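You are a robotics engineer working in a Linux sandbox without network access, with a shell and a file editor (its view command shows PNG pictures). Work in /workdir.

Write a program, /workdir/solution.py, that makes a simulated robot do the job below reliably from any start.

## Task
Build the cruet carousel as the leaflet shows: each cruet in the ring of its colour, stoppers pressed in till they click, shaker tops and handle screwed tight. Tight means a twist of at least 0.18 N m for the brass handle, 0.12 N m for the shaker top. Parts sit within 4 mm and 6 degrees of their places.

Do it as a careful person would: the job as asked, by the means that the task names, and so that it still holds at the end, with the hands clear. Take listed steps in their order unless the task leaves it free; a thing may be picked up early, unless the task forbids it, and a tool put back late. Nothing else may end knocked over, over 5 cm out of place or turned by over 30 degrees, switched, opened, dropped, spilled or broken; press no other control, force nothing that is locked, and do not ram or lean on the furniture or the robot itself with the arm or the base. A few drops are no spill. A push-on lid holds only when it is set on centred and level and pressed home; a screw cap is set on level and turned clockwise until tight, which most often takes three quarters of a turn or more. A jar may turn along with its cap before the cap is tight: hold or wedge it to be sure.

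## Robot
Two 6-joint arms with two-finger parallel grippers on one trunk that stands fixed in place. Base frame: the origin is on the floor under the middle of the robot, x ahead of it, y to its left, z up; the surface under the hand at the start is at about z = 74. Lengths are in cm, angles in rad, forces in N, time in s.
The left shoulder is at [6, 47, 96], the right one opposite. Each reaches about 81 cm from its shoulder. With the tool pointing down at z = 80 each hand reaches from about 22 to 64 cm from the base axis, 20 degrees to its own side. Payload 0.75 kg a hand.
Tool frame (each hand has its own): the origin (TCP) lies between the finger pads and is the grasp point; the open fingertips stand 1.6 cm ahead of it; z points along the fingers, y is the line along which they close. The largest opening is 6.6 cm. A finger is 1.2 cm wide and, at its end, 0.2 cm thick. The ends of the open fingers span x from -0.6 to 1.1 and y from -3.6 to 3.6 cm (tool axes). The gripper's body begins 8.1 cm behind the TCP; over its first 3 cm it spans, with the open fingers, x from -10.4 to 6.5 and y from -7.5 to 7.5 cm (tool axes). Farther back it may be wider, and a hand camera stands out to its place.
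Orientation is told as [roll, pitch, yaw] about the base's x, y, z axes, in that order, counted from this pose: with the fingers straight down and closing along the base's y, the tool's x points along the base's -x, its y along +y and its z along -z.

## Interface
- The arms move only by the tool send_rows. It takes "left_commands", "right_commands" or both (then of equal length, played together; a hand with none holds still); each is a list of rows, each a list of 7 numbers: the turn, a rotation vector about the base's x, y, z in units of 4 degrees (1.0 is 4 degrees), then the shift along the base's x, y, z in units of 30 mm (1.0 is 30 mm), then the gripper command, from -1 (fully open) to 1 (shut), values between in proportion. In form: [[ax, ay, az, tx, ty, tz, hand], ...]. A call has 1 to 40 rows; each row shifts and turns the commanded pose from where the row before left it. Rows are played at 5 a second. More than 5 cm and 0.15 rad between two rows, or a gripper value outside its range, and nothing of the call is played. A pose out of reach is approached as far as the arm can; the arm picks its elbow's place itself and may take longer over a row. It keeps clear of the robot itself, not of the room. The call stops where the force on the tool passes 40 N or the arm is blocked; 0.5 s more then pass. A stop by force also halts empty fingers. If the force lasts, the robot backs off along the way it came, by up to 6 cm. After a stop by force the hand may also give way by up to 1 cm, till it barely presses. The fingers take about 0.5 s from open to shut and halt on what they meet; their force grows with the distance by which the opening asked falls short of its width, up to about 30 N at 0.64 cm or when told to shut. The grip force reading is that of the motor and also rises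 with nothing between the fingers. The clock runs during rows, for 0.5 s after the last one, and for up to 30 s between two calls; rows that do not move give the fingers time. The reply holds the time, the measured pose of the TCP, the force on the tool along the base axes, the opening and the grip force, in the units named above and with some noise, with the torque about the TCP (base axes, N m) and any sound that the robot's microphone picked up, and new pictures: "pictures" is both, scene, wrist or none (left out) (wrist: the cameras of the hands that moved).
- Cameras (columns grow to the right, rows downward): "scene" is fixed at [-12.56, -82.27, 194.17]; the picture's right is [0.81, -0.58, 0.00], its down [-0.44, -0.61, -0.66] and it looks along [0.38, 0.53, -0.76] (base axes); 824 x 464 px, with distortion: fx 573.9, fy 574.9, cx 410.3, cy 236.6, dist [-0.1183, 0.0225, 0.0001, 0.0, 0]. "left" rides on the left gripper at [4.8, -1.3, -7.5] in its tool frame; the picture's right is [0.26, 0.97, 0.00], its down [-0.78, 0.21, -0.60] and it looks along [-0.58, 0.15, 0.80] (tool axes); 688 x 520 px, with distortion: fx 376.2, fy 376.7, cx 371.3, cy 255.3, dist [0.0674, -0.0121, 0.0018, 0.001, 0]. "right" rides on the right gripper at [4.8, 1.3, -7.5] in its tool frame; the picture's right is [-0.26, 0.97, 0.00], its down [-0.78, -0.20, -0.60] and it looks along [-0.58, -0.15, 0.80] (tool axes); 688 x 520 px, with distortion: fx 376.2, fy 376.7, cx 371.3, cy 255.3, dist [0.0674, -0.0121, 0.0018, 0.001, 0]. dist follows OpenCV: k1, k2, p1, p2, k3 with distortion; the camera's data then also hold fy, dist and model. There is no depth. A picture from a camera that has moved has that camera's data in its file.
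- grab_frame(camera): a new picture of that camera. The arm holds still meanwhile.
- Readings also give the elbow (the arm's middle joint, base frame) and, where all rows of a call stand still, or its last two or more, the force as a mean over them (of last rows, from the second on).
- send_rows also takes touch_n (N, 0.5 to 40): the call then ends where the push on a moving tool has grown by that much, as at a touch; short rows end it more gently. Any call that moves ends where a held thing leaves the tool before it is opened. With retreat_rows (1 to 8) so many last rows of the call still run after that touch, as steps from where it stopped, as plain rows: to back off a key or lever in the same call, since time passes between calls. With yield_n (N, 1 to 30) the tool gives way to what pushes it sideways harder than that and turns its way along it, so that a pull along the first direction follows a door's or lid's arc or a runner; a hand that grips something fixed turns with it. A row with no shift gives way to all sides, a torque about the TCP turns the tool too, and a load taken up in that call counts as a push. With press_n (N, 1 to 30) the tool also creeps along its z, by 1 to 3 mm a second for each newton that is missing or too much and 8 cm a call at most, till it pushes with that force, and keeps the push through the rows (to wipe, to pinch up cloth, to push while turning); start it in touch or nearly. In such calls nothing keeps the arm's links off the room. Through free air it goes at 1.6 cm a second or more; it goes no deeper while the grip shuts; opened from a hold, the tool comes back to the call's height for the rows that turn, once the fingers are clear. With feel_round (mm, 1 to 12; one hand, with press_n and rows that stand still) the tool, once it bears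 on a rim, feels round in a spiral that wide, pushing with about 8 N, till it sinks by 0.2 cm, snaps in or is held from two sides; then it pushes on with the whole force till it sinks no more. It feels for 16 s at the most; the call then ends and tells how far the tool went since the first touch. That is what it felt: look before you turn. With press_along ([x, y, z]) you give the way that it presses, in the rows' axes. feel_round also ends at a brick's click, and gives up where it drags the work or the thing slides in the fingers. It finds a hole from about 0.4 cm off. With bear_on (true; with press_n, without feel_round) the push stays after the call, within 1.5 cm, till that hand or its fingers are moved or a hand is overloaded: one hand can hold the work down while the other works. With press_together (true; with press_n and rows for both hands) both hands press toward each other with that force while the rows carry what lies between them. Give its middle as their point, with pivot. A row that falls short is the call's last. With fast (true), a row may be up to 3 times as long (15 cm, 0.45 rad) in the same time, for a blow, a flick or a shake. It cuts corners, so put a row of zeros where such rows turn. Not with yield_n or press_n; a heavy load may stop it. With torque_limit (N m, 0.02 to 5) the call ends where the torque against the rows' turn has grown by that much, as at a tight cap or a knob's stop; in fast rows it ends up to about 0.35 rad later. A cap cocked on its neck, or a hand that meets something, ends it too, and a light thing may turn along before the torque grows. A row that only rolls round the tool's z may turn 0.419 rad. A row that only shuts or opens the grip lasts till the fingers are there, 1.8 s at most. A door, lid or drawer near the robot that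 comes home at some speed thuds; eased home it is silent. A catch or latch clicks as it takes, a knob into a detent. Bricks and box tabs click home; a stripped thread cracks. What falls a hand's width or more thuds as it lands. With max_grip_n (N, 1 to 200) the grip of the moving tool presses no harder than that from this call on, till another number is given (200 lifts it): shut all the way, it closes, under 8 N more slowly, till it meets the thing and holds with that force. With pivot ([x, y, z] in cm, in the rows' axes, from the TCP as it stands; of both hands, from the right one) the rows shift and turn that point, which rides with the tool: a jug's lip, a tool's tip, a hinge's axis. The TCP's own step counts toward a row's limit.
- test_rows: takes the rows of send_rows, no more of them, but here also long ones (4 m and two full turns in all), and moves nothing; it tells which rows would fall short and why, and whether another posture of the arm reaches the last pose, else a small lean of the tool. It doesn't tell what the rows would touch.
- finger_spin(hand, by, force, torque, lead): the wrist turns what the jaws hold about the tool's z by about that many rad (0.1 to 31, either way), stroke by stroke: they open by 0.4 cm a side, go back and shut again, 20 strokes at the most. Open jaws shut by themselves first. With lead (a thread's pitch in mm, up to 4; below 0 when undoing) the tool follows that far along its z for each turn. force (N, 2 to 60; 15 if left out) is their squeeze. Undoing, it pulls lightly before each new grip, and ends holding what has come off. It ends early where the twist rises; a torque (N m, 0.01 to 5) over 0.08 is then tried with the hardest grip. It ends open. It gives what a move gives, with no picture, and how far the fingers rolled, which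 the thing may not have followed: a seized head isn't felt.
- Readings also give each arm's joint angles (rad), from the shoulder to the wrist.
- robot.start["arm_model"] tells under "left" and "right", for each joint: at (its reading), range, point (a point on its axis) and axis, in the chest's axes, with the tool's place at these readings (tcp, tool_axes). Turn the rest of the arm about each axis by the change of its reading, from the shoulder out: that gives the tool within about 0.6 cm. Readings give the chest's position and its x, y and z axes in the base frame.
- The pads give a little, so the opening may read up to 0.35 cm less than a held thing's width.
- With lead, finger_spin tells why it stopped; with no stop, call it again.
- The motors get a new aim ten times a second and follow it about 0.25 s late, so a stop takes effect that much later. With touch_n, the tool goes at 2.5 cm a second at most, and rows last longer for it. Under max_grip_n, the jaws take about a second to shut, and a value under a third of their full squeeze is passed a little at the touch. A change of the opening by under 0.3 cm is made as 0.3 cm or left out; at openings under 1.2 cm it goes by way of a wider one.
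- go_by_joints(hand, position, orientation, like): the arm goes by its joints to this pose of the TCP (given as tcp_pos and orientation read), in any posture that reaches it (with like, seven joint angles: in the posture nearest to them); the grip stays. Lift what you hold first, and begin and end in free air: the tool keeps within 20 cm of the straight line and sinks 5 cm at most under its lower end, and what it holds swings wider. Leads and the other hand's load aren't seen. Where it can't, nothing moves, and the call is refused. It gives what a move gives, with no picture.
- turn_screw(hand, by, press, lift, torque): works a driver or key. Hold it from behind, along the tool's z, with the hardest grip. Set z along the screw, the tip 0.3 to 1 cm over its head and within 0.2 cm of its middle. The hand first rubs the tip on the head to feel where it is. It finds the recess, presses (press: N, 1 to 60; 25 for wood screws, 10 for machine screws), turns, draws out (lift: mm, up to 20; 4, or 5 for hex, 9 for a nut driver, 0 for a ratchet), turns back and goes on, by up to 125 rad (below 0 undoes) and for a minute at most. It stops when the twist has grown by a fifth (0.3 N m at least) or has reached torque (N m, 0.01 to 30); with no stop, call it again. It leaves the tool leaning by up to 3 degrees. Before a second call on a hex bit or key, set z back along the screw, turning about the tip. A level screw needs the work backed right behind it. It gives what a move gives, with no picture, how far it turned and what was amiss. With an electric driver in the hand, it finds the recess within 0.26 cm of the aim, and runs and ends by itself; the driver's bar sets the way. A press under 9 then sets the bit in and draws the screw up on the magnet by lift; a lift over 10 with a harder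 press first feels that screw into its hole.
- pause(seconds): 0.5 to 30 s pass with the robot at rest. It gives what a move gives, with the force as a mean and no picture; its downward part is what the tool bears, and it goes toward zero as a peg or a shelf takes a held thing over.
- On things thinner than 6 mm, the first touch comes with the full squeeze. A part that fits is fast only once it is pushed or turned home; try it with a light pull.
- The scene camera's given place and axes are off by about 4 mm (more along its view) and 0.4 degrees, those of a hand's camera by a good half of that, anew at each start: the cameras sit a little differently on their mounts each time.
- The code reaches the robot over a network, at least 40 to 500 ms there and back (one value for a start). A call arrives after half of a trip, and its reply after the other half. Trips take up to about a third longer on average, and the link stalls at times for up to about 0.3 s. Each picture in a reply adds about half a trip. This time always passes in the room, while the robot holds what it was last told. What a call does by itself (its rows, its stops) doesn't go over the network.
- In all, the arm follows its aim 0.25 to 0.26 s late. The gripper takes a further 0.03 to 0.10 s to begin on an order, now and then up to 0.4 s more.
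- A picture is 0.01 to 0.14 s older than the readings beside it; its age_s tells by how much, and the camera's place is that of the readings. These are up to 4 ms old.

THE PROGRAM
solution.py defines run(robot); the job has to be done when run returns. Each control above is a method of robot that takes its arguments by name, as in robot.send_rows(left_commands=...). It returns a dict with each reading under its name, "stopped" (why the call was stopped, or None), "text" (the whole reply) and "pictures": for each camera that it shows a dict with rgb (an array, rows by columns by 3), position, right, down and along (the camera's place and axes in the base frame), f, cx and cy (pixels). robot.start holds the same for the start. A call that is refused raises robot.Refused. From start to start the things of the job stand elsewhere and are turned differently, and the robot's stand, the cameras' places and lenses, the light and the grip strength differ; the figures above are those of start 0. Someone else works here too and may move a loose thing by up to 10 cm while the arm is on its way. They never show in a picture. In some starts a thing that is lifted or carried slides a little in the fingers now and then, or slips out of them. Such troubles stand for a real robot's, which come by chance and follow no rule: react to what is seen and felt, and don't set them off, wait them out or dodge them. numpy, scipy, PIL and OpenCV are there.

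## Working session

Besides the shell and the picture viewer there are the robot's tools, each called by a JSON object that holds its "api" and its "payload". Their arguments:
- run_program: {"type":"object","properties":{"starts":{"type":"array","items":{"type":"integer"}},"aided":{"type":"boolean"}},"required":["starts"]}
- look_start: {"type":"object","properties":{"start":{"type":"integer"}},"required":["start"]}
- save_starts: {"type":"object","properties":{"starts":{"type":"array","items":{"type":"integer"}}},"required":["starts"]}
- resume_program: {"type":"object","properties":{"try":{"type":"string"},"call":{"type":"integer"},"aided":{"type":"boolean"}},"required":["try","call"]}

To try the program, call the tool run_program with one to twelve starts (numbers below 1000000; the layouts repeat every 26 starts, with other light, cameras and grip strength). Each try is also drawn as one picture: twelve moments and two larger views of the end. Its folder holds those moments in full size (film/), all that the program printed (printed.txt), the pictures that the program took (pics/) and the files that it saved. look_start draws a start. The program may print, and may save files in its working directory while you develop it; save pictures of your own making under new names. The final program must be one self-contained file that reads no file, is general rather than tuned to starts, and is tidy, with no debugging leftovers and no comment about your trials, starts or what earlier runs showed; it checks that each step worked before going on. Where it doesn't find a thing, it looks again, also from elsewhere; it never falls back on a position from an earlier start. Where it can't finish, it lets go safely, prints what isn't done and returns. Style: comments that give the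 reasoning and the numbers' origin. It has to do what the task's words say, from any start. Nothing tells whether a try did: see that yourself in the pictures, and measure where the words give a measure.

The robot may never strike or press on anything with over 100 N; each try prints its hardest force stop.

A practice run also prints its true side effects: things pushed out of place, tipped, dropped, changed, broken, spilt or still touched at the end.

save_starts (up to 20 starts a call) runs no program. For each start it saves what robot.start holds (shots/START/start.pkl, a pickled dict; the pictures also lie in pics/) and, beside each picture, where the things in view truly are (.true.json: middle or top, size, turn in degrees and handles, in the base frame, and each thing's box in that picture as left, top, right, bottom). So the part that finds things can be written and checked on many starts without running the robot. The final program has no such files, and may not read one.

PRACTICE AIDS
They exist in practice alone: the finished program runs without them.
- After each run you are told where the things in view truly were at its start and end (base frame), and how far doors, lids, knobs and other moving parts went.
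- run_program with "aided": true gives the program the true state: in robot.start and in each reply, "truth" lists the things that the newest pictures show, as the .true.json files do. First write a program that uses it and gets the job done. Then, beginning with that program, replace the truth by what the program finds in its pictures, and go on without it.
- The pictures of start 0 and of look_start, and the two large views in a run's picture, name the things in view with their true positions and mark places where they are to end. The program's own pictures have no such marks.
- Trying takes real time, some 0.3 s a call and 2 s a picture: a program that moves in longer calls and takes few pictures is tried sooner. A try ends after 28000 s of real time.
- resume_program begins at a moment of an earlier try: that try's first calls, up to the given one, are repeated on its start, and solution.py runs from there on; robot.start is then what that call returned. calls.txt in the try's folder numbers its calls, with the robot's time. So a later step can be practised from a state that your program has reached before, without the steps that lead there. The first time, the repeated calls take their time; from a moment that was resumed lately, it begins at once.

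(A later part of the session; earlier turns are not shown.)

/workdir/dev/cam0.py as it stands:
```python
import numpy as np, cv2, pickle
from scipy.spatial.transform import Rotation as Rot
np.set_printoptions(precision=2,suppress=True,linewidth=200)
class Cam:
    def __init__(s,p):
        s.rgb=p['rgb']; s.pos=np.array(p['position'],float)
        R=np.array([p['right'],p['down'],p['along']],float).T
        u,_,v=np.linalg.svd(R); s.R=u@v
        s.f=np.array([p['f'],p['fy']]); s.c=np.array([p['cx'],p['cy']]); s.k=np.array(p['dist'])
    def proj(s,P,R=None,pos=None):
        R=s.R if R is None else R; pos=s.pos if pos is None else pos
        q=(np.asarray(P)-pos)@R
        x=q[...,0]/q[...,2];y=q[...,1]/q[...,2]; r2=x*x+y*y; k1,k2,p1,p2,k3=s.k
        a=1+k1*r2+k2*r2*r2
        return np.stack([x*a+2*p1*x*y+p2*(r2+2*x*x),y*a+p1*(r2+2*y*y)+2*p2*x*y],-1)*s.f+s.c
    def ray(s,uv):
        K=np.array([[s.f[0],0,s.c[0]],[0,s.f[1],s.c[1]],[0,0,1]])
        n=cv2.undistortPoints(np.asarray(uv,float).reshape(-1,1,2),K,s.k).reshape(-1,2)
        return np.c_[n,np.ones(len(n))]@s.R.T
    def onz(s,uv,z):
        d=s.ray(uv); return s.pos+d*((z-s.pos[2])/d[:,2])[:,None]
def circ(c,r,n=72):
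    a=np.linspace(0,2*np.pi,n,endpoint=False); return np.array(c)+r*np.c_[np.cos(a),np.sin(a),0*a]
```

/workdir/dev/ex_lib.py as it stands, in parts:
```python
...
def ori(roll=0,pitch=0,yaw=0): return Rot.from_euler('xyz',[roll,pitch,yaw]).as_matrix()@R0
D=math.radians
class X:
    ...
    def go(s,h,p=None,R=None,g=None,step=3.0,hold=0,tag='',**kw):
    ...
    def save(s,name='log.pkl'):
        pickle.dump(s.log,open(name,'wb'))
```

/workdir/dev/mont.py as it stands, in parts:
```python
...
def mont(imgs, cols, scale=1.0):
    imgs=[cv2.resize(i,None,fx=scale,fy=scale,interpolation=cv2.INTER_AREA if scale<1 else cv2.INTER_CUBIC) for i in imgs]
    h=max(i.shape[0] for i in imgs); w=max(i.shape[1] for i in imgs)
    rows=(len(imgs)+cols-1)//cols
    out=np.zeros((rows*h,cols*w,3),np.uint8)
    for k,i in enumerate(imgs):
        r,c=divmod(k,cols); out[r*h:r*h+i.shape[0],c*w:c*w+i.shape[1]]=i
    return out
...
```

View /workdir/v/a.png

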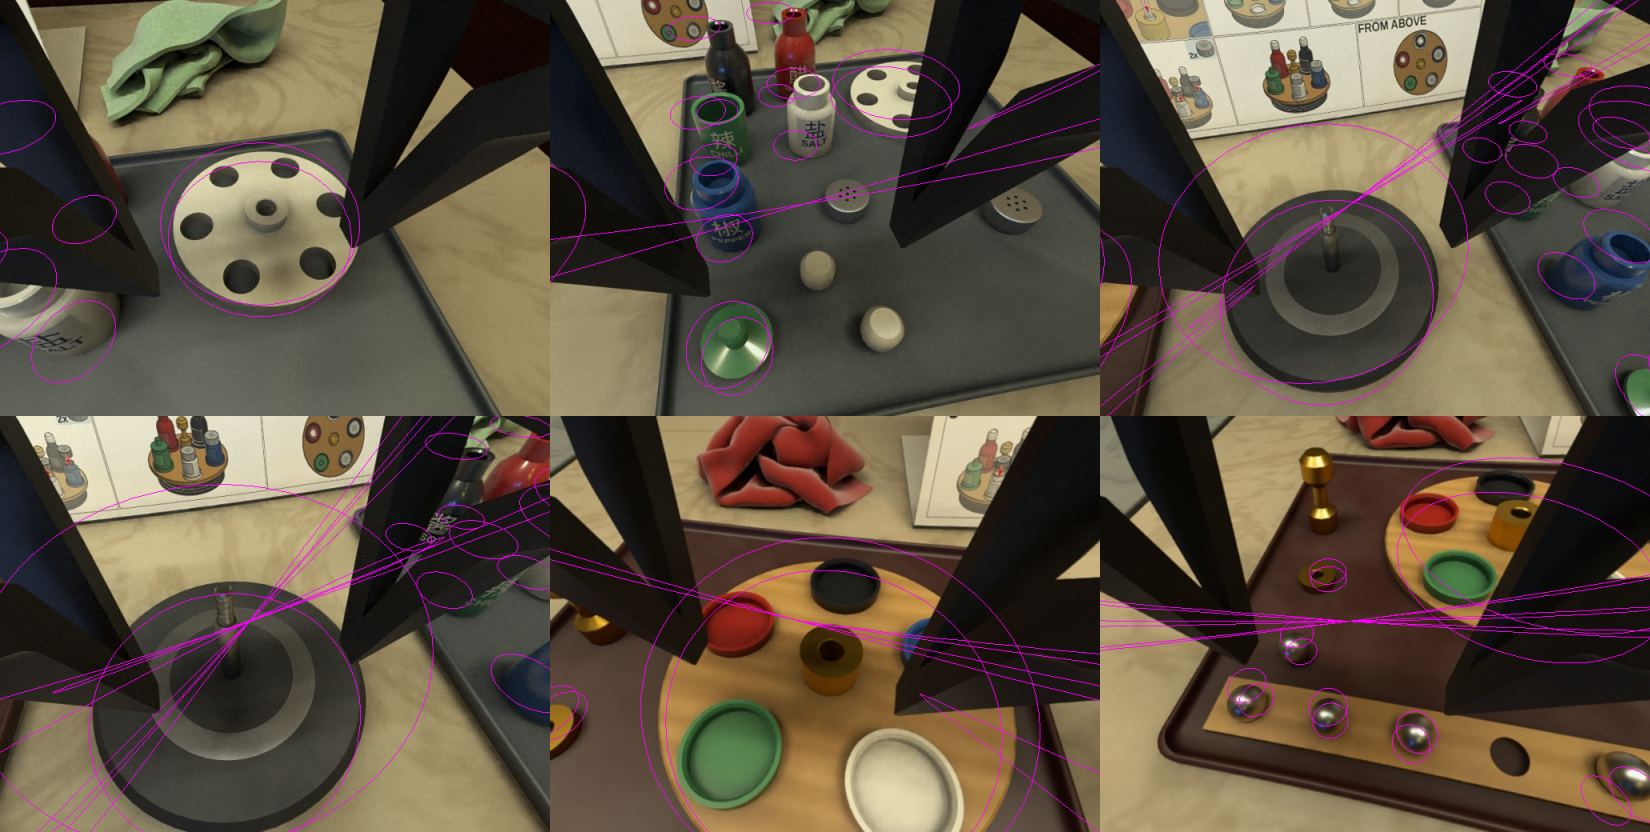

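```bash
cd /workdir; cat > dev/ex2.py <<'E'
def run(robot):
    x=X(robot)
    T={t['name']:np.array(t['centre']) for t in robot.start['truth']}
    f=T['carousel foot']; rng=np.random.default_rng(1)
    for h,s,c in(('right',-1,T['ball cage']),('left',1,T['bamboo platter'])):
        o='left' if h=='right' else 'right'
        x.go(o,[30,-s*40,102],ori())
        for i in range(40):
            if i<22: 
                aim=f[:2]+rng.uniform(-3,3,2); 
            else:
                aim=c[:2]+rng.uniform(-3,3,2)+(np.array([-5,8]) if h=='right' else np.array([-4,0]))
            z=rng.uniform(87,97)
            yaw=D(rng.uniform(-60,60))-s*D(20)*(i<22); 
            tilt=D(rng.uniform(-15,15,2)[0]),D(rng.uniform(-15,15))
            if i%2==0: tilt=(0,0)
            R=ori(tilt[0],tilt[1],yaw)
            look=R@np.array([-0.5,0,0.86])
            cam=np.array([*aim,75])-look*(z+7.5-75)/-look[2]
            p=cam-R@np.array([4.8,0,-7.5])
            x.go(h,p,R,tag='v',hold=2,pictures='wrist',step=4.5)
        x.go(h,[f[0]-15,f[1]+s*20,95],ori())
        for g in(-0.5,0,0.3,0.6,1,-1):
            x.go(h,g=g,tag='fing',hold=3,pictures='wrist')
    x.save()
E
cat dev/ex_lib.py dev/ex2.py > solution.py
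```

```text
(no output)
```

{"api": "run_program", "payload": {"starts": [0,3,9], "aided": true}}

```text
start 0: the program ran to its end; ended at 244 s after 96 calls; force stops 0; side effects: none; picture: runs/005_start0/film.png
truly, at the start (base frame, cm): carousel foot middle [45.5, -11.8, 78.6], turned 74.0 degrees; ball cage middle [53.6, -49.0, 75.4], turned -90.0 degrees; steel ball middle [31.0, 28.3, 75.5], turned -91.0 degrees; steel ball middle [30.9, 23.7, 75.5], turned -91.0 degrees; steel ball middle [30.8, 19.1, 75.5], turned -91.0 degrees; steel ball middle [34.8, 26.9, 75.5], turned -64.0 degrees; steel ball middle [30.7, 9.9, 75.5], turned -91.0 degrees; steel ball middle [30.6, 5.3, 75.5], turned -91.0 degrees; bamboo platter middle [47.7, 12.8, 76.1], turned -91.0 degrees; brass collar middle [41.7, 27.2, 74.9], turned -39.0 degrees; soy bottle middle [56.0, -31.3, 78.3], turned -126.0 degrees; vinegar bottle middle [57.3, -37.7, 78.3], turned -90.0 degrees; chilli pot middle [49.3, -30.3, 76.9], turned -90.0 degrees; chilli pot lid middle [33.0, -30.2, 75.9], turned -89.0 degrees; salt shaker middle [49.3, -37.7, 77.5], turned -90.0 degrees; pepper shaker middle [41.0, -30.3, 77.5], turned -90.0 degrees
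truly, at the end (base frame, cm): carousel foot middle [45.5, -11.8, 78.6], turned 74.0 degrees; ball cage middle [53.6, -49.0, 75.4], turned -90.0 degrees; steel ball middle [31.0, 28.3, 75.5], turned -91.0 degrees; steel ball middle [30.9, 23.7, 75.5], turned -91.0 degrees; steel ball middle [30.8, 19.1, 75.5], turned -91.0 degrees; steel ball middle [34.8, 26.9, 75.5], turned -64.0 degrees; steel ball middle [30.7, 9.9, 75.5], turned -91.0 degrees; steel ball middle [30.6, 5.3, 75.5], turned -91.0 degrees; bamboo platter middle [47.7, 12.8, 76.1], turned -91.0 degrees; brass collar middle [41.7, 27.2, 74.9], turned -39.0 degrees; soy bottle middle [56.0, -31.3, 78.3], turned -126.0 degrees; vinegar bottle middle [57.3, -37.7, 78.3], turned -90.0 degrees; chilli pot middle [49.3, -30.3, 76.9], turned -90.0 degrees; chilli pot lid middle [33.0, -30.2, 75.9], turned -89.0 degrees; salt shaker middle [49.3, -37.7, 77.5], turned -90.0 degrees; pepper shaker middle [41.0, -30.3, 77.5], turned -90.0 degrees
 0.13, -0.01] w=6.61 gf=0.1 stop=None
v t=210.6 left p=[28.18 38.17 94.24] err=[-6.56 18.06  0.82] eR=[-11.75   1.95 -21.83] F=[-3.5, -0.3, -2.4] T=[0.06, -0.16, 0.03] w=6.61 gf=0.1 stop=None
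v t=213.0 left p=[27.69 25.94 90.57] err=[-6.54 18.22  1.02] eR=[ -9.87   0.73 -22.82] F=[-3.6, 3.0, -0.2] T=[0.06, 0.15, -0.03] w=6.61 gf=0.0 stop=None
v t=214.6 left p=[30.88 29.56 90.64] err=[-6.5  18.03  0.97] eR=[-12.51   0.83 -21.48] F=[-4.8, 1.7, -0.5] T=[0.02, -0.18, 0.0] w=6.61 gf=0.0 stop=None
v t=216.7 left p=[30.04 24.38 92.05] err=[-6.5  18.19  0.34] eR=[ -8.81  -1.03 -23.09] F=[1.3, -0.2, -2.8] T=[0.05, 0.19, -0.04] w=6.61 gf=0.0 stop=None
v t=219.7 left p=[28.76 31.08 92.6 ] err=[-6.25 17.8   0.83] eR=[ -8.46   9.66 -21.85] F=[1.9, -2.3, -2.0] T=[-0.08, -0.11, 0.04] w=6.61 gf=0.0 stop=None
v t=222.8 left p=[33.51 21.91 91.21] err=[-6.53 18.09  0.95] eR=[ -8.72  -3.04 -23.26] F=[-3.7, 3.9, 1.3] T=[0.06, 0.18, -0.01] w=6.61 gf=0.0 stop=None
v t=225.1 left p=[30.42 26.99 96.25] err=[-6.44 17.92  0.38] eR=[-10.85   3.75 -22.01] F=[0.2, 0.0, -4.3] T=[-0.07, -0.12, 0.04] w=6.61 gf=0.1 stop=None
v t=228.5 left p=[34.01 36.49 90.75] err=[-6.24 17.78  1.49] eR=[ -2.45   9.96 -22.81] F=[0.5, 0.2, 2.7] T=[-0.01, 0.16, 0.03] w=6.61 gf=0.1 stop=None
v t=230.7 left p=[23.31 38.24 95.94] err=[-6.12 17.94  1.24] eR=[ -2.77   2.93 -25.16] F=[5.4, -0.9, 0.4] T=[0.05, -0.18, -0.02] w=6.61 gf=0.0 stop=None
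 t=232.6 left p=[24.06 26.39 96.07] err=[-6.44 18.19  1.07] eR=[ -8.81   5.23 -22.98] F=[-3.1, 4.3, -2.3] T=[-0.12, -0.07, 0.02] w=6.61 gf=0.0 stop=None
fing t=234.3 left p=[24.12 26.3  96.05] err=[-6.38 18.1   1.05] eR=[ -8.64   5.49 -23.02] F=[-3.4, 3.2, -1.8] T=[-0.11, -0.09, 0.01] w=5.01 gf=0.0 stop=None
fing t=236.1 left p=[24.13 26.28 96.08] err=[-6.37 18.08  1.08] eR=[ -8.53   5.47 -23.02] F=[-2.5, 1.2, -1.8] T=[0.0, 0.05, -0.02] w=3.3 gf=0.0 stop=None
fing t=238.0 left p=[24.14 26.26 96.1 ] err=[-6.36 18.06  1.1 ] eR=[ -8.55   5.35 -23.03] F=[-2.4, 1.7, -1.7] T=[-0.03, 0.03, -0.01] w=2.3 gf=0.0 stop=None
fing t=239.8 left p=[24.13 26.27 96.07] err=[-6.37 18.07  1.07] eR=[ -8.39   5.56 -23.02] F=[-3.9, 3.4, -2.4] T=[-0.14, -0.07, 0.01] w=1.29 gf=0.0 stop=None
fing t=241.5 left p=[24.13 26.21 96.09] err=[-6.37 18.01  1.09] eR=[ -8.41   5.45 -23.14] F=[-2.1, 3.1, -1.0] T=[-0.06, 0.03, 0.03] w=0.0 gf=23.5 stop=None
fing t=243.5 left p=[24.16 26.22 96.1 ] err=[-6.34 18.02  1.1 ] eR=[ -8.3    5.43 -23.14] F=[0.4, 0.2, 0.7] T=[0.03, 0.15, -0.04] w=6.58 gf=0.0 stop=None

start 3: the program ran to its end; ended at 234 s after 96 calls; force stops 0; side effects: none; picture: runs/005_start3/film.png
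truly, at the start (base frame, cm): carousel foot middle [51.4, 6.6, 78.6], turned 9.0 degrees; ball cage middle [63.6, -29.0, 75.4], turned -90.0 degrees; steel ball middle [55.6, 48.7, 75.5], turned -129.0 degrees; steel ball middle [45.6, 35.2, 75.5], turned 106.0 degrees; steel ball middle [41.3, 38.8, 75.5], turned -90.0 degrees; steel ball middle [41.3, 34.2, 75.5], turned -90.0 degrees; steel ball middle [41.3, 29.6, 75.5], turned -90.0 degrees; steel ball middle [41.3, 25.0, 75.5], turned -90.0 degrees; bamboo platter middle [58.3, 32.7, 76.1], turned -90.0 degrees; brass collar middle [46.0, 47.3, 74.9], turned -124.0 degrees; soy bottle middle [67.3, -10.3, 78.3], turned -90.0 degrees; vinegar bottle middle [67.3, -17.7, 78.3], turned -90.0 degrees; chilli pot middle [59.3, -10.3, 76.9], turned -90.0 degrees; chilli pot lid middle [51.0, -17.7, 75.9], turned -90.0 degrees; salt shaker middle [59.3, -17.7, 77.5], turned -90.0 degrees; pepper shaker middle [44.1, -9.4, 77.5], turned -124.0 degrees
truly, at the end (base frame, cm): carousel foot middle [51.4, 6.6, 78.6], turned 9.0 degrees; ball cage middle [63.6, -29.0, 75.4], turned -90.0 degrees; steel ball middle [55.6, 48.7, 75.5], turned -129.0 degrees; steel ball middle [45.6, 35.2, 75.5], turned 106.0 degrees; steel ball middle [41.3, 38.8, 75.5], turned -90.0 degrees; steel ball middle [41.3, 34.2, 75.5], turned -90.0 degrees; steel ball middle [41.3, 29.6, 75.5], turned -90.0 degrees; steel ball middle [41.3, 25.0, 75.5], turned -90.0 degrees; bamboo platter middle [58.3, 32.7, 76.1], turned -90.0 degrees; brass collar middle [46.0, 47.3, 74.9], turned -124.0 degrees; soy bottle middle [67.3, -10.3, 78.3], turned -90.0 degrees; vinegar bottle middle [67.3, -17.7, 78.3], turned -90.0 degrees; chilli pot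 middle [59.3, -10.3, 76.9], turned -90.0 degrees; chilli pot lid middle [51.0, -17.7, 75.9], turned -90.0 degrees; salt shaker middle [59.3, -17.7, 77.5], turned -90.0 degrees; pepper shaker middle [44.1, -9.4, 77.5], turned -124.0 degrees
r=[-6.23  3.7  -1.39] eR=[-3.45 -3.24  2.19] F=[5.5, -1.1, -1.4] T=[-0.04, 0.06, 0.0] w=6.6 gf=0.0 stop=None
v t=202.6 left p=[39.05 43.55 92.49] err=[-6.29  3.54 -0.93] eR=[-4.35 -2.1   3.71] F=[-5.1, -0.6, -0.8] T=[0.1, -0.19, 0.01] w=6.6 gf=0.0 stop=None
v t=204.9 left p=[38.35 31.38 88.57] err=[-6.48  3.76 -0.98] eR=[-1.48 -4.81  2.16] F=[-4.9, 1.6, 1.1] T=[0.07, 0.17, 0.0] w=6.6 gf=0.1 stop=None
v t=206.4 left p=[41.55 35.14 88.69] err=[-6.43  3.71 -0.98] eR=[-1.73 -4.77  2.87] F=[-6.0, 1.8, -0.5] T=[0.02, -0.2, 0.0] w=6.6 gf=0.0 stop=None
v t=208.4 left p=[40.73 29.85 89.93] err=[-6.41  3.76 -1.78] eR=[ 0.61 -3.8   1.91] F=[0.2, 0.3, -4.2] T=[-0.17, -0.12, 0.0] w=6.6 gf=0.1 stop=None
v t=211.3 left p=[39.48 36.69 90.4 ] err=[-6.13  3.51 -1.37] eR=[-4.53 -2.21  2.06] F=[6.3, -2.9, -1.5] T=[0.04, -0.1, 0.01] w=6.6 gf=0.0 stop=None
v t=214.4 left p=[44.28 27.49 89.27] err=[-6.36  3.77 -0.99] eR=[ 0.91 -4.94  2.1 ] F=[-4.8, 3.1, -0.1] T=[-0.09, -0.06, -0.04] w=6.6 gf=0.0 stop=None
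v t=216.5 left p=[41.26 32.31 94.37] err=[-6.2   3.34 -1.5 ] eR=[-1.49 -4.55  1.85] F=[7.1, -3.4, -0.7] T=[-0.03, -0.15, -0.05] w=6.6 gf=0.1 stop=None
v t=219.9 left p=[44.36 42.06 88.36] err=[-6.49  3.45 -0.9 ] eR=[-5.74  1.34  2.24] F=[-4.2, 0.3, 1.4] T=[0.04, 0.19, -0.03] w=6.6 gf=0.0 stop=None
v t=222.0 left p=[33.84 43.63 93.76] err=[-6.19  3.43 -0.94] eR=[-5.55 -0.93  1.26] F=[4.8, 0.3, 0.2] T=[-0.03, 0.16, -0.09] w=6.6 gf=0.1 stop=None
 t=224.0 left p=[30.1  30.37 94.14] err=[-6.3   3.77 -0.86] eR=[-3.83 -3.4   2.18] F=[-3.0, 1.1, -0.7] T=[-0.05, -0.05, 0.0] w=6.6 gf=0.1 stop=None
fing t=225.7 left p=[30.11 30.36 94.14] err=[-6.29  3.76 -0.86] eR=[-3.82 -3.4   2.29] F=[-0.2, 1.8, 0.3] T=[0.08, 0.18, -0.01] w=5.02 gf=0.1 stop=None
fing t=227.4 left p=[30.12 30.35 94.15] err=[-6.28  3.75 -0.85] eR=[-3.82 -3.41  2.35] F=[-1.1, 1.5, 0.5] T=[0.03, 0.18, 0.0] w=3.3 gf=0.0 stop=None
fing t=229.1 left p=[30.14 30.34 94.15] err=[-6.26  3.74 -0.85] eR=[-3.82 -3.47  2.46] F=[-1.1, 1.1, 0.1] T=[0.04, 0.15, -0.02] w=2.31 gf=0.0 stop=None
fing t=230.9 left p=[30.14 30.33 94.1 ] err=[-6.26  3.73 -0.9 ] eR=[-3.71 -3.29  2.41] F=[-1.8, 1.2, -0.3] T=[-0.02, 0.04, 0.05] w=1.29 gf=0.1 stop=None
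fing t=232.4 left p=[30.16 30.33 94.12] err=[-6.24  3.73 -0.88] eR=[-3.71 -3.29  2.47] F=[-1.0, 1.2, 1.1] T=[0.03, 0.18, 0.02] w=0.0 gf=25.6 stop=None
fing t=234.3 left p=[30.16 30.32 94.12] err=[-6.24  3.72 -0.88] eR=[-3.71 -3.29  2.41] F=[0.4, 0.2, 0.6] T=[0.09, 0.16, 0.01] w=6.57 gf=0.1 stop=None

start 9: the program ran to its end; ended at 264 s after 96 calls; force stops 0; side effects: none; picture: runs/005_start9/film.png
truly, at the start (base frame, cm): carousel foot middle [57.4, -5.2, 78.6], turned -170.0 degrees; ball cage middle [68.6, -44.0, 75.4], turned -90.0 degrees; steel ball middle [46.3, 33.0, 75.5], turned -90.0 degrees; steel ball middle [50.3, 22.1, 75.5], turned -49.0 degrees; steel ball middle [46.3, 23.8, 75.5], turned -90.0 degrees; steel ball middle [46.3, 19.2, 75.5], turned -90.0 degrees; steel ball middle [46.3, 14.6, 75.5], turned -90.0 degrees; steel ball middle [46.3, 10.0, 75.5], turned -90.0 degrees; bamboo platter middle [63.3, 17.7, 76.1], turned -90.0 degrees; brass collar middle [61.2, 34.1, 74.9], turned 150.0 degrees; soy bottle middle [71.6, -27.2, 78.3], turned -2.0 degrees; vinegar bottle middle [72.3, -32.7, 78.3], turned -90.0 degrees; chilli pot middle [63.0, -23.4, 76.9], turned 42.0 degrees; chilli pot lid middle [53.2, -33.6, 75.9], turned 160.0 degrees; salt shaker middle [53.3, -48.4, 77.5], turned 32.0 degrees; pepper shaker middle [56.0, -25.3, 77.5], turned -90.0 degrees
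truly, at the end (base frame, cm): carousel foot middle [57.4, -5.2, 78.6], turned -170.0 degrees; ball cage middle [68.6, -44.0, 75.4], turned -90.0 degrees; steel ball middle [46.3, 33.0, 75.5], turned -90.0 degrees; steel ball middle [50.3, 22.1, 75.5], turned -49.0 degrees; steel ball middle [46.3, 23.8, 75.5], turned -90.0 degrees; steel ball middle [46.3, 19.2, 75.5], turned -90.0 degrees; steel ball middle [46.3, 14.6, 75.5], turned -90.0 degrees; steel ball middle [46.3, 10.0, 75.5], turned -90.0 degrees; bamboo platter middle [63.3, 17.7, 76.1], turned -90.0 degrees; brass collar middle [61.2, 34.1, 74.9], turned 150.0 degrees; soy bottle middle [71.6, -27.2, 78.3], turned -2.0 degrees; vinegar bottle middle [72.3, -32.7, 78.3], turned -90.0 degrees; chilli pot middle [63.0, -23.4, 76.9], turned 42.0 degrees; chilli pot lid middle [53.2, -33.6, 75.9], turned 160.0 degrees; salt shaker middle [53.3, -48.4, 77.5], turned 32.0 degrees; pepper shaker middle [56.0, -25.3, 77.5], turned -90.0 degrees
=[0.01, 0.17, 0.03] w=6.59 gf=0.0 stop=None
v t=227.6 left p=[36.78 39.6  92.5 ] err=[-13.56  14.59  -0.92] eR=[-5.64 -1.11  3.9 ] F=[-3.1, -1.0, -1.6] T=[0.09, -0.19, 0.04] w=6.59 gf=0.1 stop=None
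v t=230.3 left p=[36.22 27.51 88.79] err=[-13.61  14.89  -0.76] eR=[-2.76 -5.35  1.84] F=[-4.3, 2.7, 1.0] T=[0.0, 0.14, 0.01] w=6.59 gf=0.1 stop=None
v t=232.2 left p=[39.47 31.28 88.84] err=[-13.51  14.85  -0.83] eR=[-3.24 -5.05  2.56] F=[-5.0, 2.3, -0.6] T=[-0.02, -0.16, -0.02] w=6.59 gf=0.2 stop=None
v t=234.5 left p=[38.72 26.02 90.16] err=[-13.42  14.93  -1.55] eR=[-0.31 -5.31  1.8 ] F=[-0.1, 1.1, -3.6] T=[-0.13, -0.07, 0.02] w=6.59 gf=0.0 stop=None
v t=237.7 left p=[37.36 32.71 90.74] err=[-13.25  14.53  -1.03] eR=[-5.68 -1.79  2.22] F=[5.5, -3.0, -0.3] T=[0.01, 0.09, 0.05] w=6.59 gf=0.0 stop=None
v t=241.2 left p=[42.19 23.61 89.57] err=[-13.45  14.89  -0.69] eR=[ 0.23 -6.36  1.87] F=[-4.2, 3.7, 0.1] T=[-0.06, 0.05, 0.0] w=6.59 gf=0.1 stop=None
v t=243.6 left p=[39.28 28.38 94.7 ] err=[-13.18  14.41  -1.17] eR=[-2.68 -5.1   2.16] F=[6.2, -2.8, -1.5] T=[-0.1, -0.08, 0.03] w=6.59 gf=0.1 stop=None
v t=247.2 left p=[42.39 38.23 88.66] err=[-13.46  14.62  -0.6 ] eR=[-6.65  2.7   1.98] F=[-1.8, -0.1, 0.8] T=[0.07, 0.01, 0.0] w=6.59 gf=0.1 stop=None
v t=249.6 left p=[31.82 39.64 94.02] err=[-13.21  14.44  -0.68] eR=[-6.72 -0.34  0.67] F=[5.6, -0.8, 0.8] T=[0.04, 0.16, -0.06] w=6.59 gf=0.1 stop=None
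 t=251.5 left p=[29.09 29.45 94.31] err=[-13.31  14.65  -0.69] eR=[-5.61 -3.1   2.26] F=[-4.0, 1.1, -1.8] T=[-0.13, -0.07, 0.02] w=6.59 gf=0.1 stop=None
fing t=253.4 left p=[29.21 29.45 94.38] err=[-13.19  14.65  -0.62] eR=[-5.43 -3.21  2.26] F=[-2.9, 4.3, -1.7] T=[-0.12, -0.1, 0.0] w=5.0 gf=0.0 stop=None
fing t=255.4 left p=[29.22 29.43 94.36] err=[-13.18  14.63  -0.64] eR=[-5.26 -3.32  2.37] F=[-3.0, 2.4, -0.9] T=[-0.11, -0.04, 0.02] w=3.3 gf=0.1 stop=None
fing t=257.5 left p=[29.28 29.4  94.37] err=[-13.12  14.6   -0.63] eR=[-5.32 -3.37  2.02] F=[1.3, -1.2, 0.0] T=[0.11, 0.15, 0.01] w=2.3 gf=0.0 stop=None
fing t=259.6 left p=[29.23 29.41 94.38] err=[-13.17  14.61  -0.62] eR=[-5.32 -3.31  2.02] F=[-1.9, 1.0, -1.4] T=[-0.07, -0.16, -0.01] w=1.3 gf=0.0 stop=None
fing t=261.4 left p=[29.28 29.37 94.38] err=[-13.12  14.57  -0.62] eR=[-5.43 -3.37  2.13] F=[1.1, -0.6, 1.1] T=[0.08, 0.14, 0.0] w=0.0 gf=26.1 stop=None
fing t=263.7 left p=[29.25 29.4  94.38] err=[-13.15  14.6   -0.62] eR=[-5.2  -3.32  2.26] F=[-2.1, 1.6, -0.4] T=[-0.05, -0.17, -0.01] w=6.57 gf=0.0 stop=None
```

```bash
cd /workdir; ls runs; df -h . | tail -1; pip list 2>/dev/null | head -50; which gcc g++ cc
```

```text
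002_start1
004_start0
005_start0
005_start3
005_start9
/dev/vda        252G  1.9G   80G   3% /which: no gcc in (/usr/local/sbin:/usr/local/bin:/usr/sbin:/usr/bin:/sbin:/bin)
which: no g++ in (/usr/local/sbin:/usr/local/bin:/usr/sbin:/usr/bin:/sbin:/bin)
which: no cc in (/usr/local/sbin:/usr/local/bin:/usr/sbin:/usr/bin:/sbin:/bin)
```

```bash
cd /workdir; for s in 0 3 9; do grep -v "stop=None" runs/005_start$s/printed.txt | cut -c1-330; done; python3 - <<'E'
import pickle
L=pickle.load(open('runs/005_start0/log.pkl','rb'))
n=0
for tag,r in L:
    if r['stopped'] or 'short' in r['text']:
        print([l for l in r['text'].split('\n') if not l.startswith(('left_','right_','chest'))]); n+=1
        if n>3: break
print(list(r.keys()))
E
awk '{print $1,$2,$3,$4,$5,$6,$7,$8,$9,$10,$11}' runs/005_start0/printed.txt | sed -n '1,60p' | cut -c1-80 | awk 'NR%3==0'
```

```text
['t: 130.9', 'left hand out of reach, approached as far as the arm can: row 11 (row 11: the arm is stretched; short by 1.6 cm and 0.0 rad)', "left joints allow a turn about the tool's z of: [4.014, -2.094]"]
['t: 132.2', 'left hand out of reach, approached as far as the arm can: row 2 (row 2: the arm is stretched; short by 1.9 cm and 0.105 rad)', "left joints allow a turn about the tool's z of: [3.84, -2.094]"]
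['t: 134.2', 'left hand out of reach, approached as far as the arm can: row 6 (row 6: the arm is stretched; short by 1.3 cm and 0.122 rad)', "left joints allow a turn about the tool's z of: [4.538, -1.571]"]
['t: 138.3', 'left hand out of reach, approached as far as the arm can: row 3 (row 3: the arm is stretched; short by 1.1 cm and 0.052 rad)', "left joints allow a turn about the tool's z of: [4.014, -1.92]"]
['stopped', 'text', 't', 'left_tcp_pos', 'left_orientation', 'left_wrist_force', 'left_ft_torque', 'left_grip_width', 'left_finger_force', 'left_joint angles', 'left_elbow', 'left hand out of reach, approached as far as the arm can', 'right_tcp_pos', 'right_orientation', 'right_wrist_force', 'right_ft_torque', 'right_grip_width', 'right_finger_force', 'right_joint angles', 'right_elbow', "left joints allow a turn about the tool's z of", 'chest position', 'chest axes', 'truth', 'pictures']
v t=7.9 right p=[ 42.36 -15.22 86.73] err=[-0.1 -0.36 0.09] eR=[0.44
v t=17.9 right p=[34.66 -4.9 92.21] err=[-0.24 -0.11 0.05] eR=[-0.59 -0.42
v t=24.7 right p=[27.47 -9.08 95.74] err=[-0.36 -0.22 -0.45] eR=[-1.28 0.09
v t=31.7 right p=[ 31.72 -14.04 95.33] err=[-0.15 0.05 -0.62] eR=[-0.52
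v t=38.6 right p=[ 38.13 -11.16 87.12] err=[-0.21 0.01 0.37] eR=[-0.13
v t=48.2 right p=[34.24 -6.03 93.93] err=[-0.17 -0.21 -0.05] eR=[-0.52 -0.58
v t=56.8 right p=[ 39.4 -19.73 93.7 ] err=[-0.41 0.01 -1.07]
v t=68.0 right p=[ 38.53 -37.88 88.8 ] err=[-0.38 0.02 -0.08]
v t=75.5 right p=[ 40.7 -51.11 92.42] err=[-0.62 0.29 0.29] eR=[0.88
v t=82.5 right p=[ 40.98 -37.2 88.72] err=[-0.77 -0.06 0.44] eR=[-0.25
v t=90.5 right p=[ 35.86 -36.46 93.05] err=[-0.39 0.1 0.16] eR=[-0.6
v t=100.2 right p=[ 43.72 -41.6 87.89] err=[-0.6 0.18 -0.29] eR=[
v t=107.6 right p=[ 30.55 -27.04 97.56] err=[-0.47 -0.05 0.2 ]
t=115.4 right p=[ 29.96 -31.97 94.96] err=[-0.54 -0.17 -0.04] eR=[-0.29 0.69
fing t=120.7 right p=[ 29.98 -32. 95.07] err=[-0.52 -0.2 0.07] eR=[-0.52
fing t=126.3 right p=[ 30.03 -31.95 95.18] err=[-0.47 -0.15 0.18] eR=[-0.4
v t=132.2 left p=[35.79 -2.09 94.87] err=[-13.27 2.11 1.65] eR=[ 3.9
v t=138.3 left p=[31. -5.92 94.07] err=[-7.96 6.61 3.21] eR=[ 0.84
v t=147.7 left p=[28.69 -6.3 95.08] err=[-7.95 6.74 2.97] eR=[ 5.87
v t=153.4 left p=[29.32 8.17 91.77] err=[-7.94 10.93 -0.38] eR=[-0.35 4.77
```

```bash
cd /workdir; python3 - <<'E'
import sys; sys.path.insert(0,'dev')
from cam0 import *; from mont import mont
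L=pickle.load(open('runs/005_start3/log.pkl','rb'))
ims=[]
for tag,r in L:
    if tag=='fing':
        for c,p in r['pictures'].items():
            im=p['rgb'][:,:,::-1].copy(); im=(255*(im/255.)**0.55).astype(np.uint8)
            cv2.putText(im,str(r[c+'_grip_width']),(10,30),0,1,(0,255,255),2); ims.append(im)
cv2.imwrite('v/a.png',mont(ims[:6]+ims[8:11],3,0.7))
E
python3 - <<'E'
import cv2,sys
sys.path.insert(0,'dev'); from mont import mont
a=cv2.imread('shots/8/pics/000_scene.png')[0:150,200:400]
b=cv2.imread('shots/6/pics/000_scene.png')[20:180,170:370]
c=cv2.imread('shots/11/pics/000_scene.png')[20:200,330:530]
d=cv2.imread('shots/0/pics/000_scene.png')[80:230,290:490]
cv2.imwrite('v/b.png',(255*(mont([a,b,c,d],4,2.4)/255.)**0.6).astype('uint8'))
E
```

```text
(no output)
```

View /workdir/v/a.png

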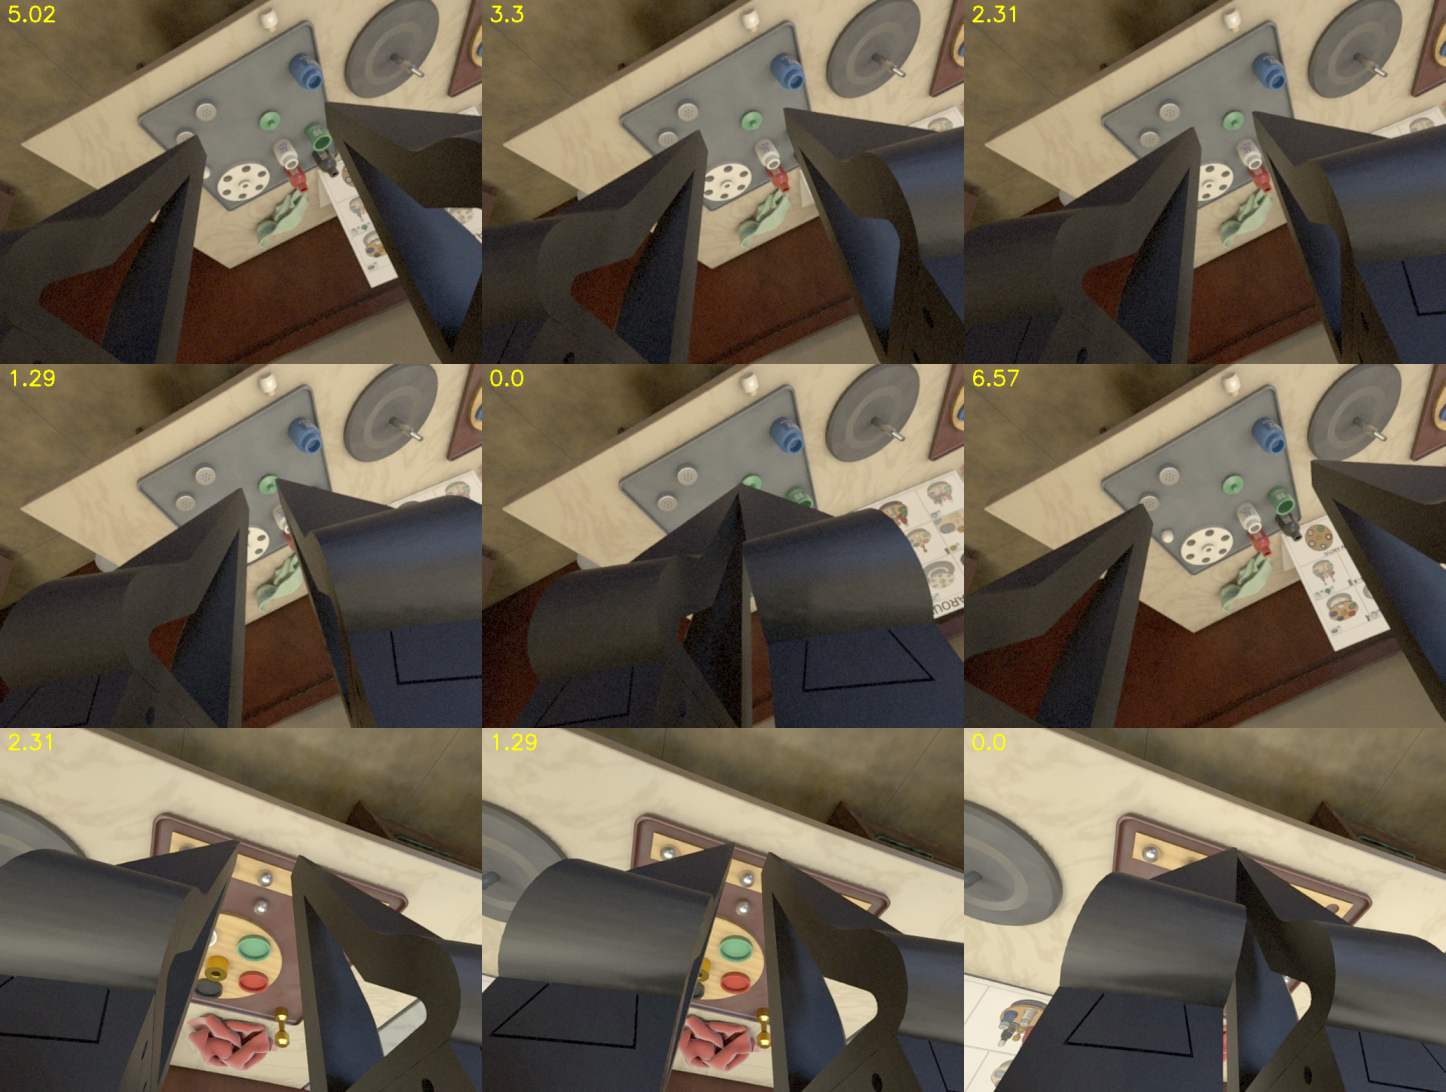

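View /workdir/v/b.png

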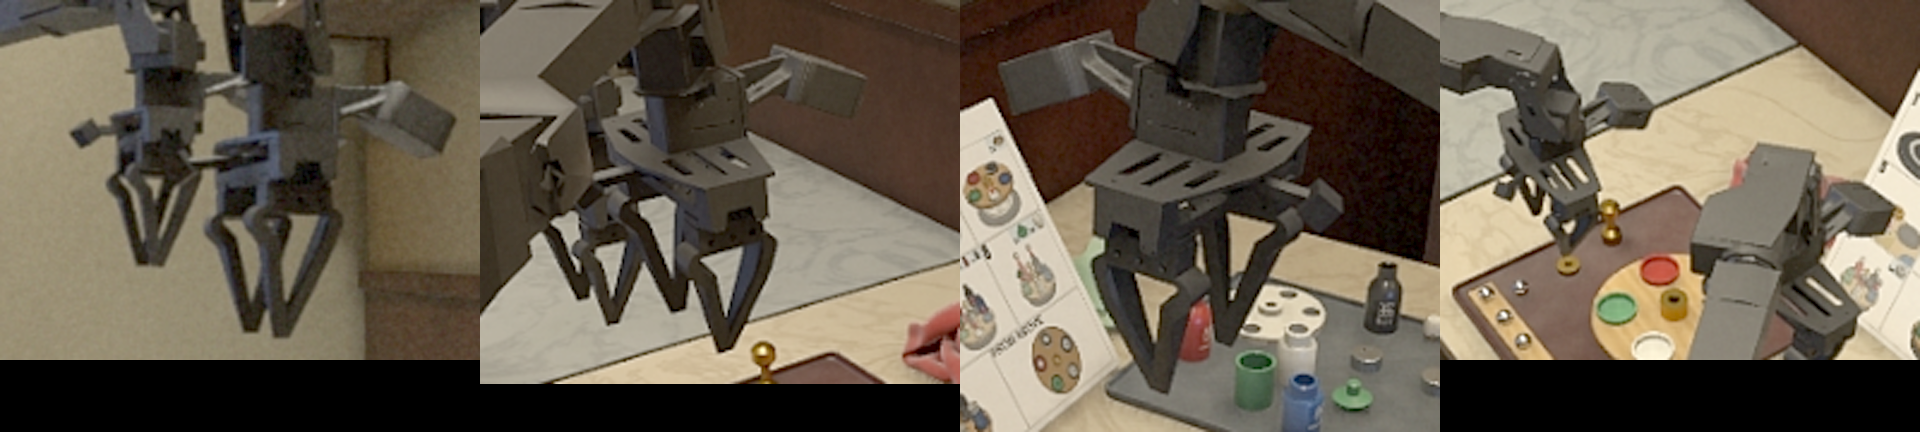

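```bash
cd /workdir; cat > dev/kin0.py <<'E'
from cam0 import *
R0=np.diag([-1.,1,-1])
def ori(roll=0,pitch=0,yaw=0): return Rot.from_euler('xyz',[roll,pitch,yaw]).as_matrix()@R0
def rv(v): return Rot.from_rotvec(v).as_matrix()
IDX=[0,1,3,4,5,6]
def fk(m,q,full=False):
    R=np.eye(3);t=np.zeros(3); ax=[];pt=[]
    for i in IDX:
        a=np.array(m['axis'][i]);a=a/np.linalg.norm(a);p=np.array(m['point'][i])
        ax.append(R@a);pt.append(R@p+t+[0,0,96])
        Q=rv(a*(q[i]-m['at'][i])); t=t+R@(p-Q@p); R=R@Q
    P=R@np.array(m['tcp'])+t+[0,0,96]; T=R@np.array(m['tool_axes']).T
    return (P,T,np.array(ax),np.array(pt)) if full else (P,T)
E
python3 - <<'E'
import sys; sys.path.insert(0,'dev')
from kin0 import *
for s in (0,3):
  M=pickle.load(open(f'shots/{s}/start.pkl','rb'))['arm_model']
  L=pickle.load(open(f'runs/005_start{s}/log.pkl','rb'))
  for h in('right','left'):
    E=[];C=[]
    for tag,r in L:
        if h not in r['pictures']: continue
        P,T=fk(M[h],r[h+'_joint angles'])
        R=ori(*r[h+'_orientation']); p=np.array(r[h+'_tcp_pos'])
        E.append(np.r_[P-p,np.degrees(Rot.from_matrix(T@R.T).as_rotvec())])
        c=Cam(r['pictures'][h]); C.append(np.r_[R.T@(c.pos-p),(R.T@c.R).T.ravel()])
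    print(s,h,np.mean(E,0),np.std(E,0)); np.set_printoptions(precision=4); print(np.mean(C,0),np.std(C,0)); np.set_printoptions(precision=2)
  P,T,ax,pt=fk(M['right'],[0]*7,True); print(P,T,ax,pt,sep='\n')
P,T,ax,pt=fk(M['left'],[0]*7,True); print(P,T,ax,pt,sep='\n')
E
```

```text
0 right [-0.01 -0.   -0.01 -0.    0.02 -0.01] [0.02 0.02 0.03 0.04 0.06 0.07]
[ 4.7122  1.2898 -7.4168 -0.2558  0.9667  0.     -0.7762 -0.2054 -0.5961 -0.5763 -0.1525  0.8029] [0.0231 0.0368 0.0187 0.0006 0.0001 0.0007 0.0004 0.0006 0.0006 0.0006 0.0006 0.0004]
0 left [-0.01 -0.01 -0.01  0.01  0.   -0.01] [0.03 0.03 0.04 0.06 0.05 0.05]
[ 4.7436 -1.2563 -7.5651  0.2563  0.9666 -0.     -0.776   0.2058 -0.5962 -0.5762  0.1528  0.8029] [0.0191 0.0202 0.0136 0.0005 0.0001 0.0007 0.0004 0.0006 0.0005 0.0005 0.0006 0.0004]
[ 11.95 -47.   175.97]
[[ 1. -0. -0.]
 [ 0.  1. -0.]
 [ 0.  0.  1.]]
[[ 0.  0.  1.]
 [-0.  1.  0.]
 [-0.  1. -0.]
 [ 0. -0.  1.]
 [-0.  1.  0.]
 [-0. -0.  1.]]
[[  6.   -47.    91.2 ]
 [  6.   -47.    96.  ]
 [ 11.95 -47.   126.  ]
 [ 11.95 -47.   145.99]
 [ 11.95 -47.   156.  ]
 [ 11.95 -47.   166.47]]
3 right [ 0.   -0.01  0.   -0.01 -0.01 -0.02] [0.03 0.02 0.03 0.05 0.06 0.07]
[ 4.8207  1.2111 -7.4487 -0.256   0.9667 -0.0008 -0.776  -0.206  -0.5962 -0.5765 -0.152   0.8028] [0.0264 0.033  0.0219 0.0006 0.0002 0.0007 0.0005 0.0005 0.0006 0.0006 0.0007 0.0004]
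3 left [-0.01 -0.   -0.01  0.01  0.01  0.02] [0.03 0.03 0.04 0.04 0.06 0.06]
[ 4.7943 -1.2729 -7.5599  0.2565  0.9665 -0.001  -0.7757  0.2052 -0.5968 -0.5767  0.1539  0.8024] [0.0147 0.0206 0.0144 0.0005 0.0001 0.0006 0.0005 0.0005 0.0006 0.0006 0.0006 0.0005]
[ 11.95 -47.   175.97]
[[ 1. -0. -0.]
 [ 0.  1. -0.]
 [ 0. -0.  1.]]
[[ 0.  0.  1.]
 [ 0.  1.  0.]
 [ 0.  1. -0.]
 [ 0.  0.  1.]
 [ 0.  1. -0.]
 [-0. -0.  1.]]
[[  6.   -47.    91.19]
 [  6.   -47.    96.  ]
 [ 11.95 -47.   126.  ]
 [ 11.96 -47.   146.  ]
 [ 11.96 -47.   156.  ]
 [ 11.95 -47.   166.47]]
[ 11.96  47.   175.97]
[[ 1.  0. -0.]
 [-0.  1.  0.]
 [ 0. -0.  1.]]
[[ 0.  0. -1.]
 [ 0.  1.  0.]
 [ 0.  1. -0.]
 [-0. -0. -1.]
 [ 0.  1. -0.]
 [-0. -0. -1.]]
[[  6.    47.    91.2 ]
 [  6.    47.    96.  ]
 [ 11.96  47.   126.  ]
 [ 11.96  47.   145.99]
 [ 11.96  47.   155.99]
 [ 11.96  47.   166.46]]
```

```bash
cd /workdir; cat > dev/ba0.py <<'E'
import sys; sys.path.insert(0,'/workdir/dev')
from kin0 import *
import scipy.sparse as sp, scipy.sparse.linalg as spl
def load(run):
    L=pickle.load(open(f'runs/{run}/log.pkl','rb')); V=[]
    for tag,r in L:
        if tag!='v': continue
        for h,p in r['pictures'].items():
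            c=Cam(p); c.h=h; c.q=np.array(r[h+'_joint angles']); c.r=r; V.append(c)
    return V
def fmask(V,h):
    g=np.array([cv2.GaussianBlur(cv2.cvtColor(c.rgb,cv2.COLOR_RGB2GRAY),(0,0),1.5) for c in V if c.h==h],np.float32)
    return np.percentile(g,85,axis=0)<45
def tracks(V):
    M={h:cv2.dilate(fmask(V,h).astype(np.uint8),np.ones((15,15),np.uint8)) for h in('left','right')}
    sift=cv2.SIFT_create(1500,contrastThreshold=0.012)
    for c in V:
        g=cv2.cvtColor(c.rgb,cv2.COLOR_RGB2GRAY)
        k,d=sift.detectAndCompute(g,(1-M[c.h])*255)
        c.uv=np.array([x.pt for x in k])-0.25; c.d=np.sqrt(d/d.sum(1,keepdims=True)); c.sz=np.array([x.size for x in k])
        c.rays=c.ray(c.uv); c.n=(c.rays@c.R)[:,:2]; c.rays/=np.linalg.norm(c.rays,axis=1)[:,None]
    par={}
    def find(a):
        while par.setdefault(a,a)!=a: a=par[a]
        return a
    for i,a in enumerate(V):
        for j,b in enumerate(V[:i]):
            S=a.d@b.d.T; best=S.argmax(1); s1=S.max(1); back=S.argmax(0); S[np.arange(len(S)),best]=0; s2=S.max(1)
            ok=(np.sqrt(np.maximum(2-2*s1,0))<0.75*np.sqrt(2-2*s2))&(back[best]==np.arange(len(S)))
            ia=np.where(ok)[0]; ib=best[ia]
            if len(ia)<15: continue
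            E,inl=cv2.findEssentialMat(a.n[ia],b.n[ib],np.eye(3),cv2.RANSAC,0.999,1.0/376)
            if inl is None or inl.sum()<15: continue
            for x,y in zip(ia[inl.ravel()>0],ib[inl.ravel()>0]): par[find((i,x))]=find((j,y))
    G={}
    for k in list(par): G.setdefault(find(k),[]).append(k)
    obs=[];X=[]
    for g in G.values():
        if len(g)<3 or len(set(i for i,_ in g))<len(g): continue
        A=np.zeros((3,3));b=np.zeros(3)
        for i,k in g:
            d=V[i].rays[k]; P=np.eye(3)-np.outer(d,d); A+=P;b+=P@V[i].pos
        if np.linalg.eigvalsh(A)[0]<0.01: continue
        x=np.linalg.solve(A,b)
        if not 68<x[2]<110: continue
        if max(np.linalg.norm(np.cross(x-V[i].pos,V[i].rays[k]))/np.linalg.norm(x-V[i].pos) for i,k in g)>0.12: continue
        for i,k in g: obs.append((i,len(X),*V[i].n[k],V[i].sz[k]))
        X.append(x)
    return np.array(obs),np.array(X)
def skew(v):
    S=np.zeros(v.shape[:-1]+(3,3)); S[...,0,1]=-v[...,2];S[...,0,2]=v[...,1];S[...,1,0]=v[...,2];S[...,1,2]=-v[...,0];S[...,2,0]=-v[...,1];S[...,2,1]=v[...,0]; return S
def ba(V,obs,X,iters=25):
    R=np.array([c.R for c in V]);P=np.array([c.pos for c in V]); X=X.copy()
    ci=obs[:,0].astype(int);pi=obs[:,1].astype(int); n=len(V); sg=np.clip(obs[:,4]/4,1,4)*0.5
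    for it in range(iters):
        d=X[pi]-P[ci]; q=np.einsum('nij,ni->nj',R[ci],d)
        r=(q[:,:2]/q[:,2:]-obs[:,2:4])*376/sg[:,None]
        Jq=np.zeros((len(q),2,3));Jq[:,0,0]=Jq[:,1,1]=1/q[:,2];Jq[:,:,2]=-q[:,:2]/q[:,2:]**2;Jq*=376/sg[:,None,None]
        JX=Jq@R[ci].transpose(0,2,1); Jc=np.concatenate([-JX,JX@skew(d)],2)
        e=np.linalg.norm(r,axis=1); c=max(1.5,30*0.6**it); w=1/(1+(e/c)**2)
        w=np.sqrt(w)
        rows=np.arange(2*len(q)).reshape(-1,2,1)
        cols=np.concatenate([6*ci[:,None]+np.arange(6),6*n+3*pi[:,None]+np.arange(3)],1)[:,None,:]
        J=sp.csr_matrix(((np.concatenate([Jc,JX],2)*w[:,None,None]).ravel(),(np.broadcast_to(rows,(len(q),2,9)).ravel(),np.broadcast_to(cols,(len(q),2,9)).ravel())))
        pr=np.r_[np.tile([1/3**2]*3+[1/0.2**2]*3,n),np.full(3*len(X),1e-4)]
        x0=np.r_[np.c_[P-np.array([c.pos for c in V]),Rot.from_matrix(R@np.array([c.R.T for c in V])).as_rotvec()].ravel(),np.zeros(3*len(X))]
        H=(J.T@J+sp.diags(pr)).tocsc(); g=J.T@(r*w[:,None]).ravel()+pr*x0
        A=H[:6*n,:6*n].toarray();B=H[:6*n,6*n:];C=H[6*n:,6*n:].tobsr((3,3)); C.data=np.linalg.inv(C.data)
        BC=B@C; S=A-(BC@B.T).toarray(); dc=-np.linalg.solve(S,g[:6*n]-BC@g[6*n:]); dx=-C@(g[6*n:]+B.T@dc)
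        dc=dc.reshape(-1,6);P=P+dc[:,:3];R=Rot.from_rotvec(dc[:,3:]).as_matrix()@R;X+=dx.reshape(-1,3)
    print('med err',np.median(e*sg),'inl',np.mean(e<3),len(obs),len(X))
    return R,P,X,e,S
if __name__=='__main__':
    for run in sys.argv[1:]:
        V=load(run); obs,X=tracks(V); R,P,X,e,S=ba(V,obs,X)
        print(np.bincount(obs[e<3,0].astype(int)))
        pickle.dump((obs,R,P,X,e,S),open(f'runs/{run}/ba.pkl','wb'))
E
time python3 dev/ba0.py 005_start0 005_start3 005_start9
```

```text
med err 0.3359721296689418 inl 0.9297809164593532 12461 2226
[ 35  27 105  88 177 120 252 221 265  38 230 233 202 102 193  65 207 198 172 134 152  20 171  80 175 105 193 161 177 230 141 158 139  32 156 181 176 111 157 170 220 229 173 321 308 158 132 185 171
  92 126  56 120  49  96  72 124 187 147 171 138  21 120  64 148  82 190  79 124  80 136 114 181 135 174 107 118 195  95 199]
med err 0.32940177846739765 inl 0.9334019910744936 20391 3096
[272 294 382 272 463 429 501 359 514 285 498 442 291 358 513 203 261 461 437 468 274 214 165 131 176 390 154 249 118 289 438 153 124 243 145 352 190 176 176 329 187  58 197 299 290 162 135 251 217
 188 176  39 165 107 150  99 167 224 189 130 167  33 160 106 238  95 259 140 147  83 168 143 225 191 249 166 264 274  92 214]
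med err 0.3227056261630117 inl 0.9429883512544803 17856 2845
[126 117 172 146 263 281 379 327 387  99 420 439 250 263 365 150 270 334 364 296 212 191 162 105 162 399 129 155 106 203 403 112  78 263  95 241 150 104 179 320 236 219 170 252 206 341 321 245 261
 138 206  47 167  80 158  97 221 209 191 174 164  32 199 127 213 124 265 134 185 109 201 162 233 211 266 161 256 267 130 243]
real	2m53.868s
user	5m22.127s
sys	0m2.151s
```

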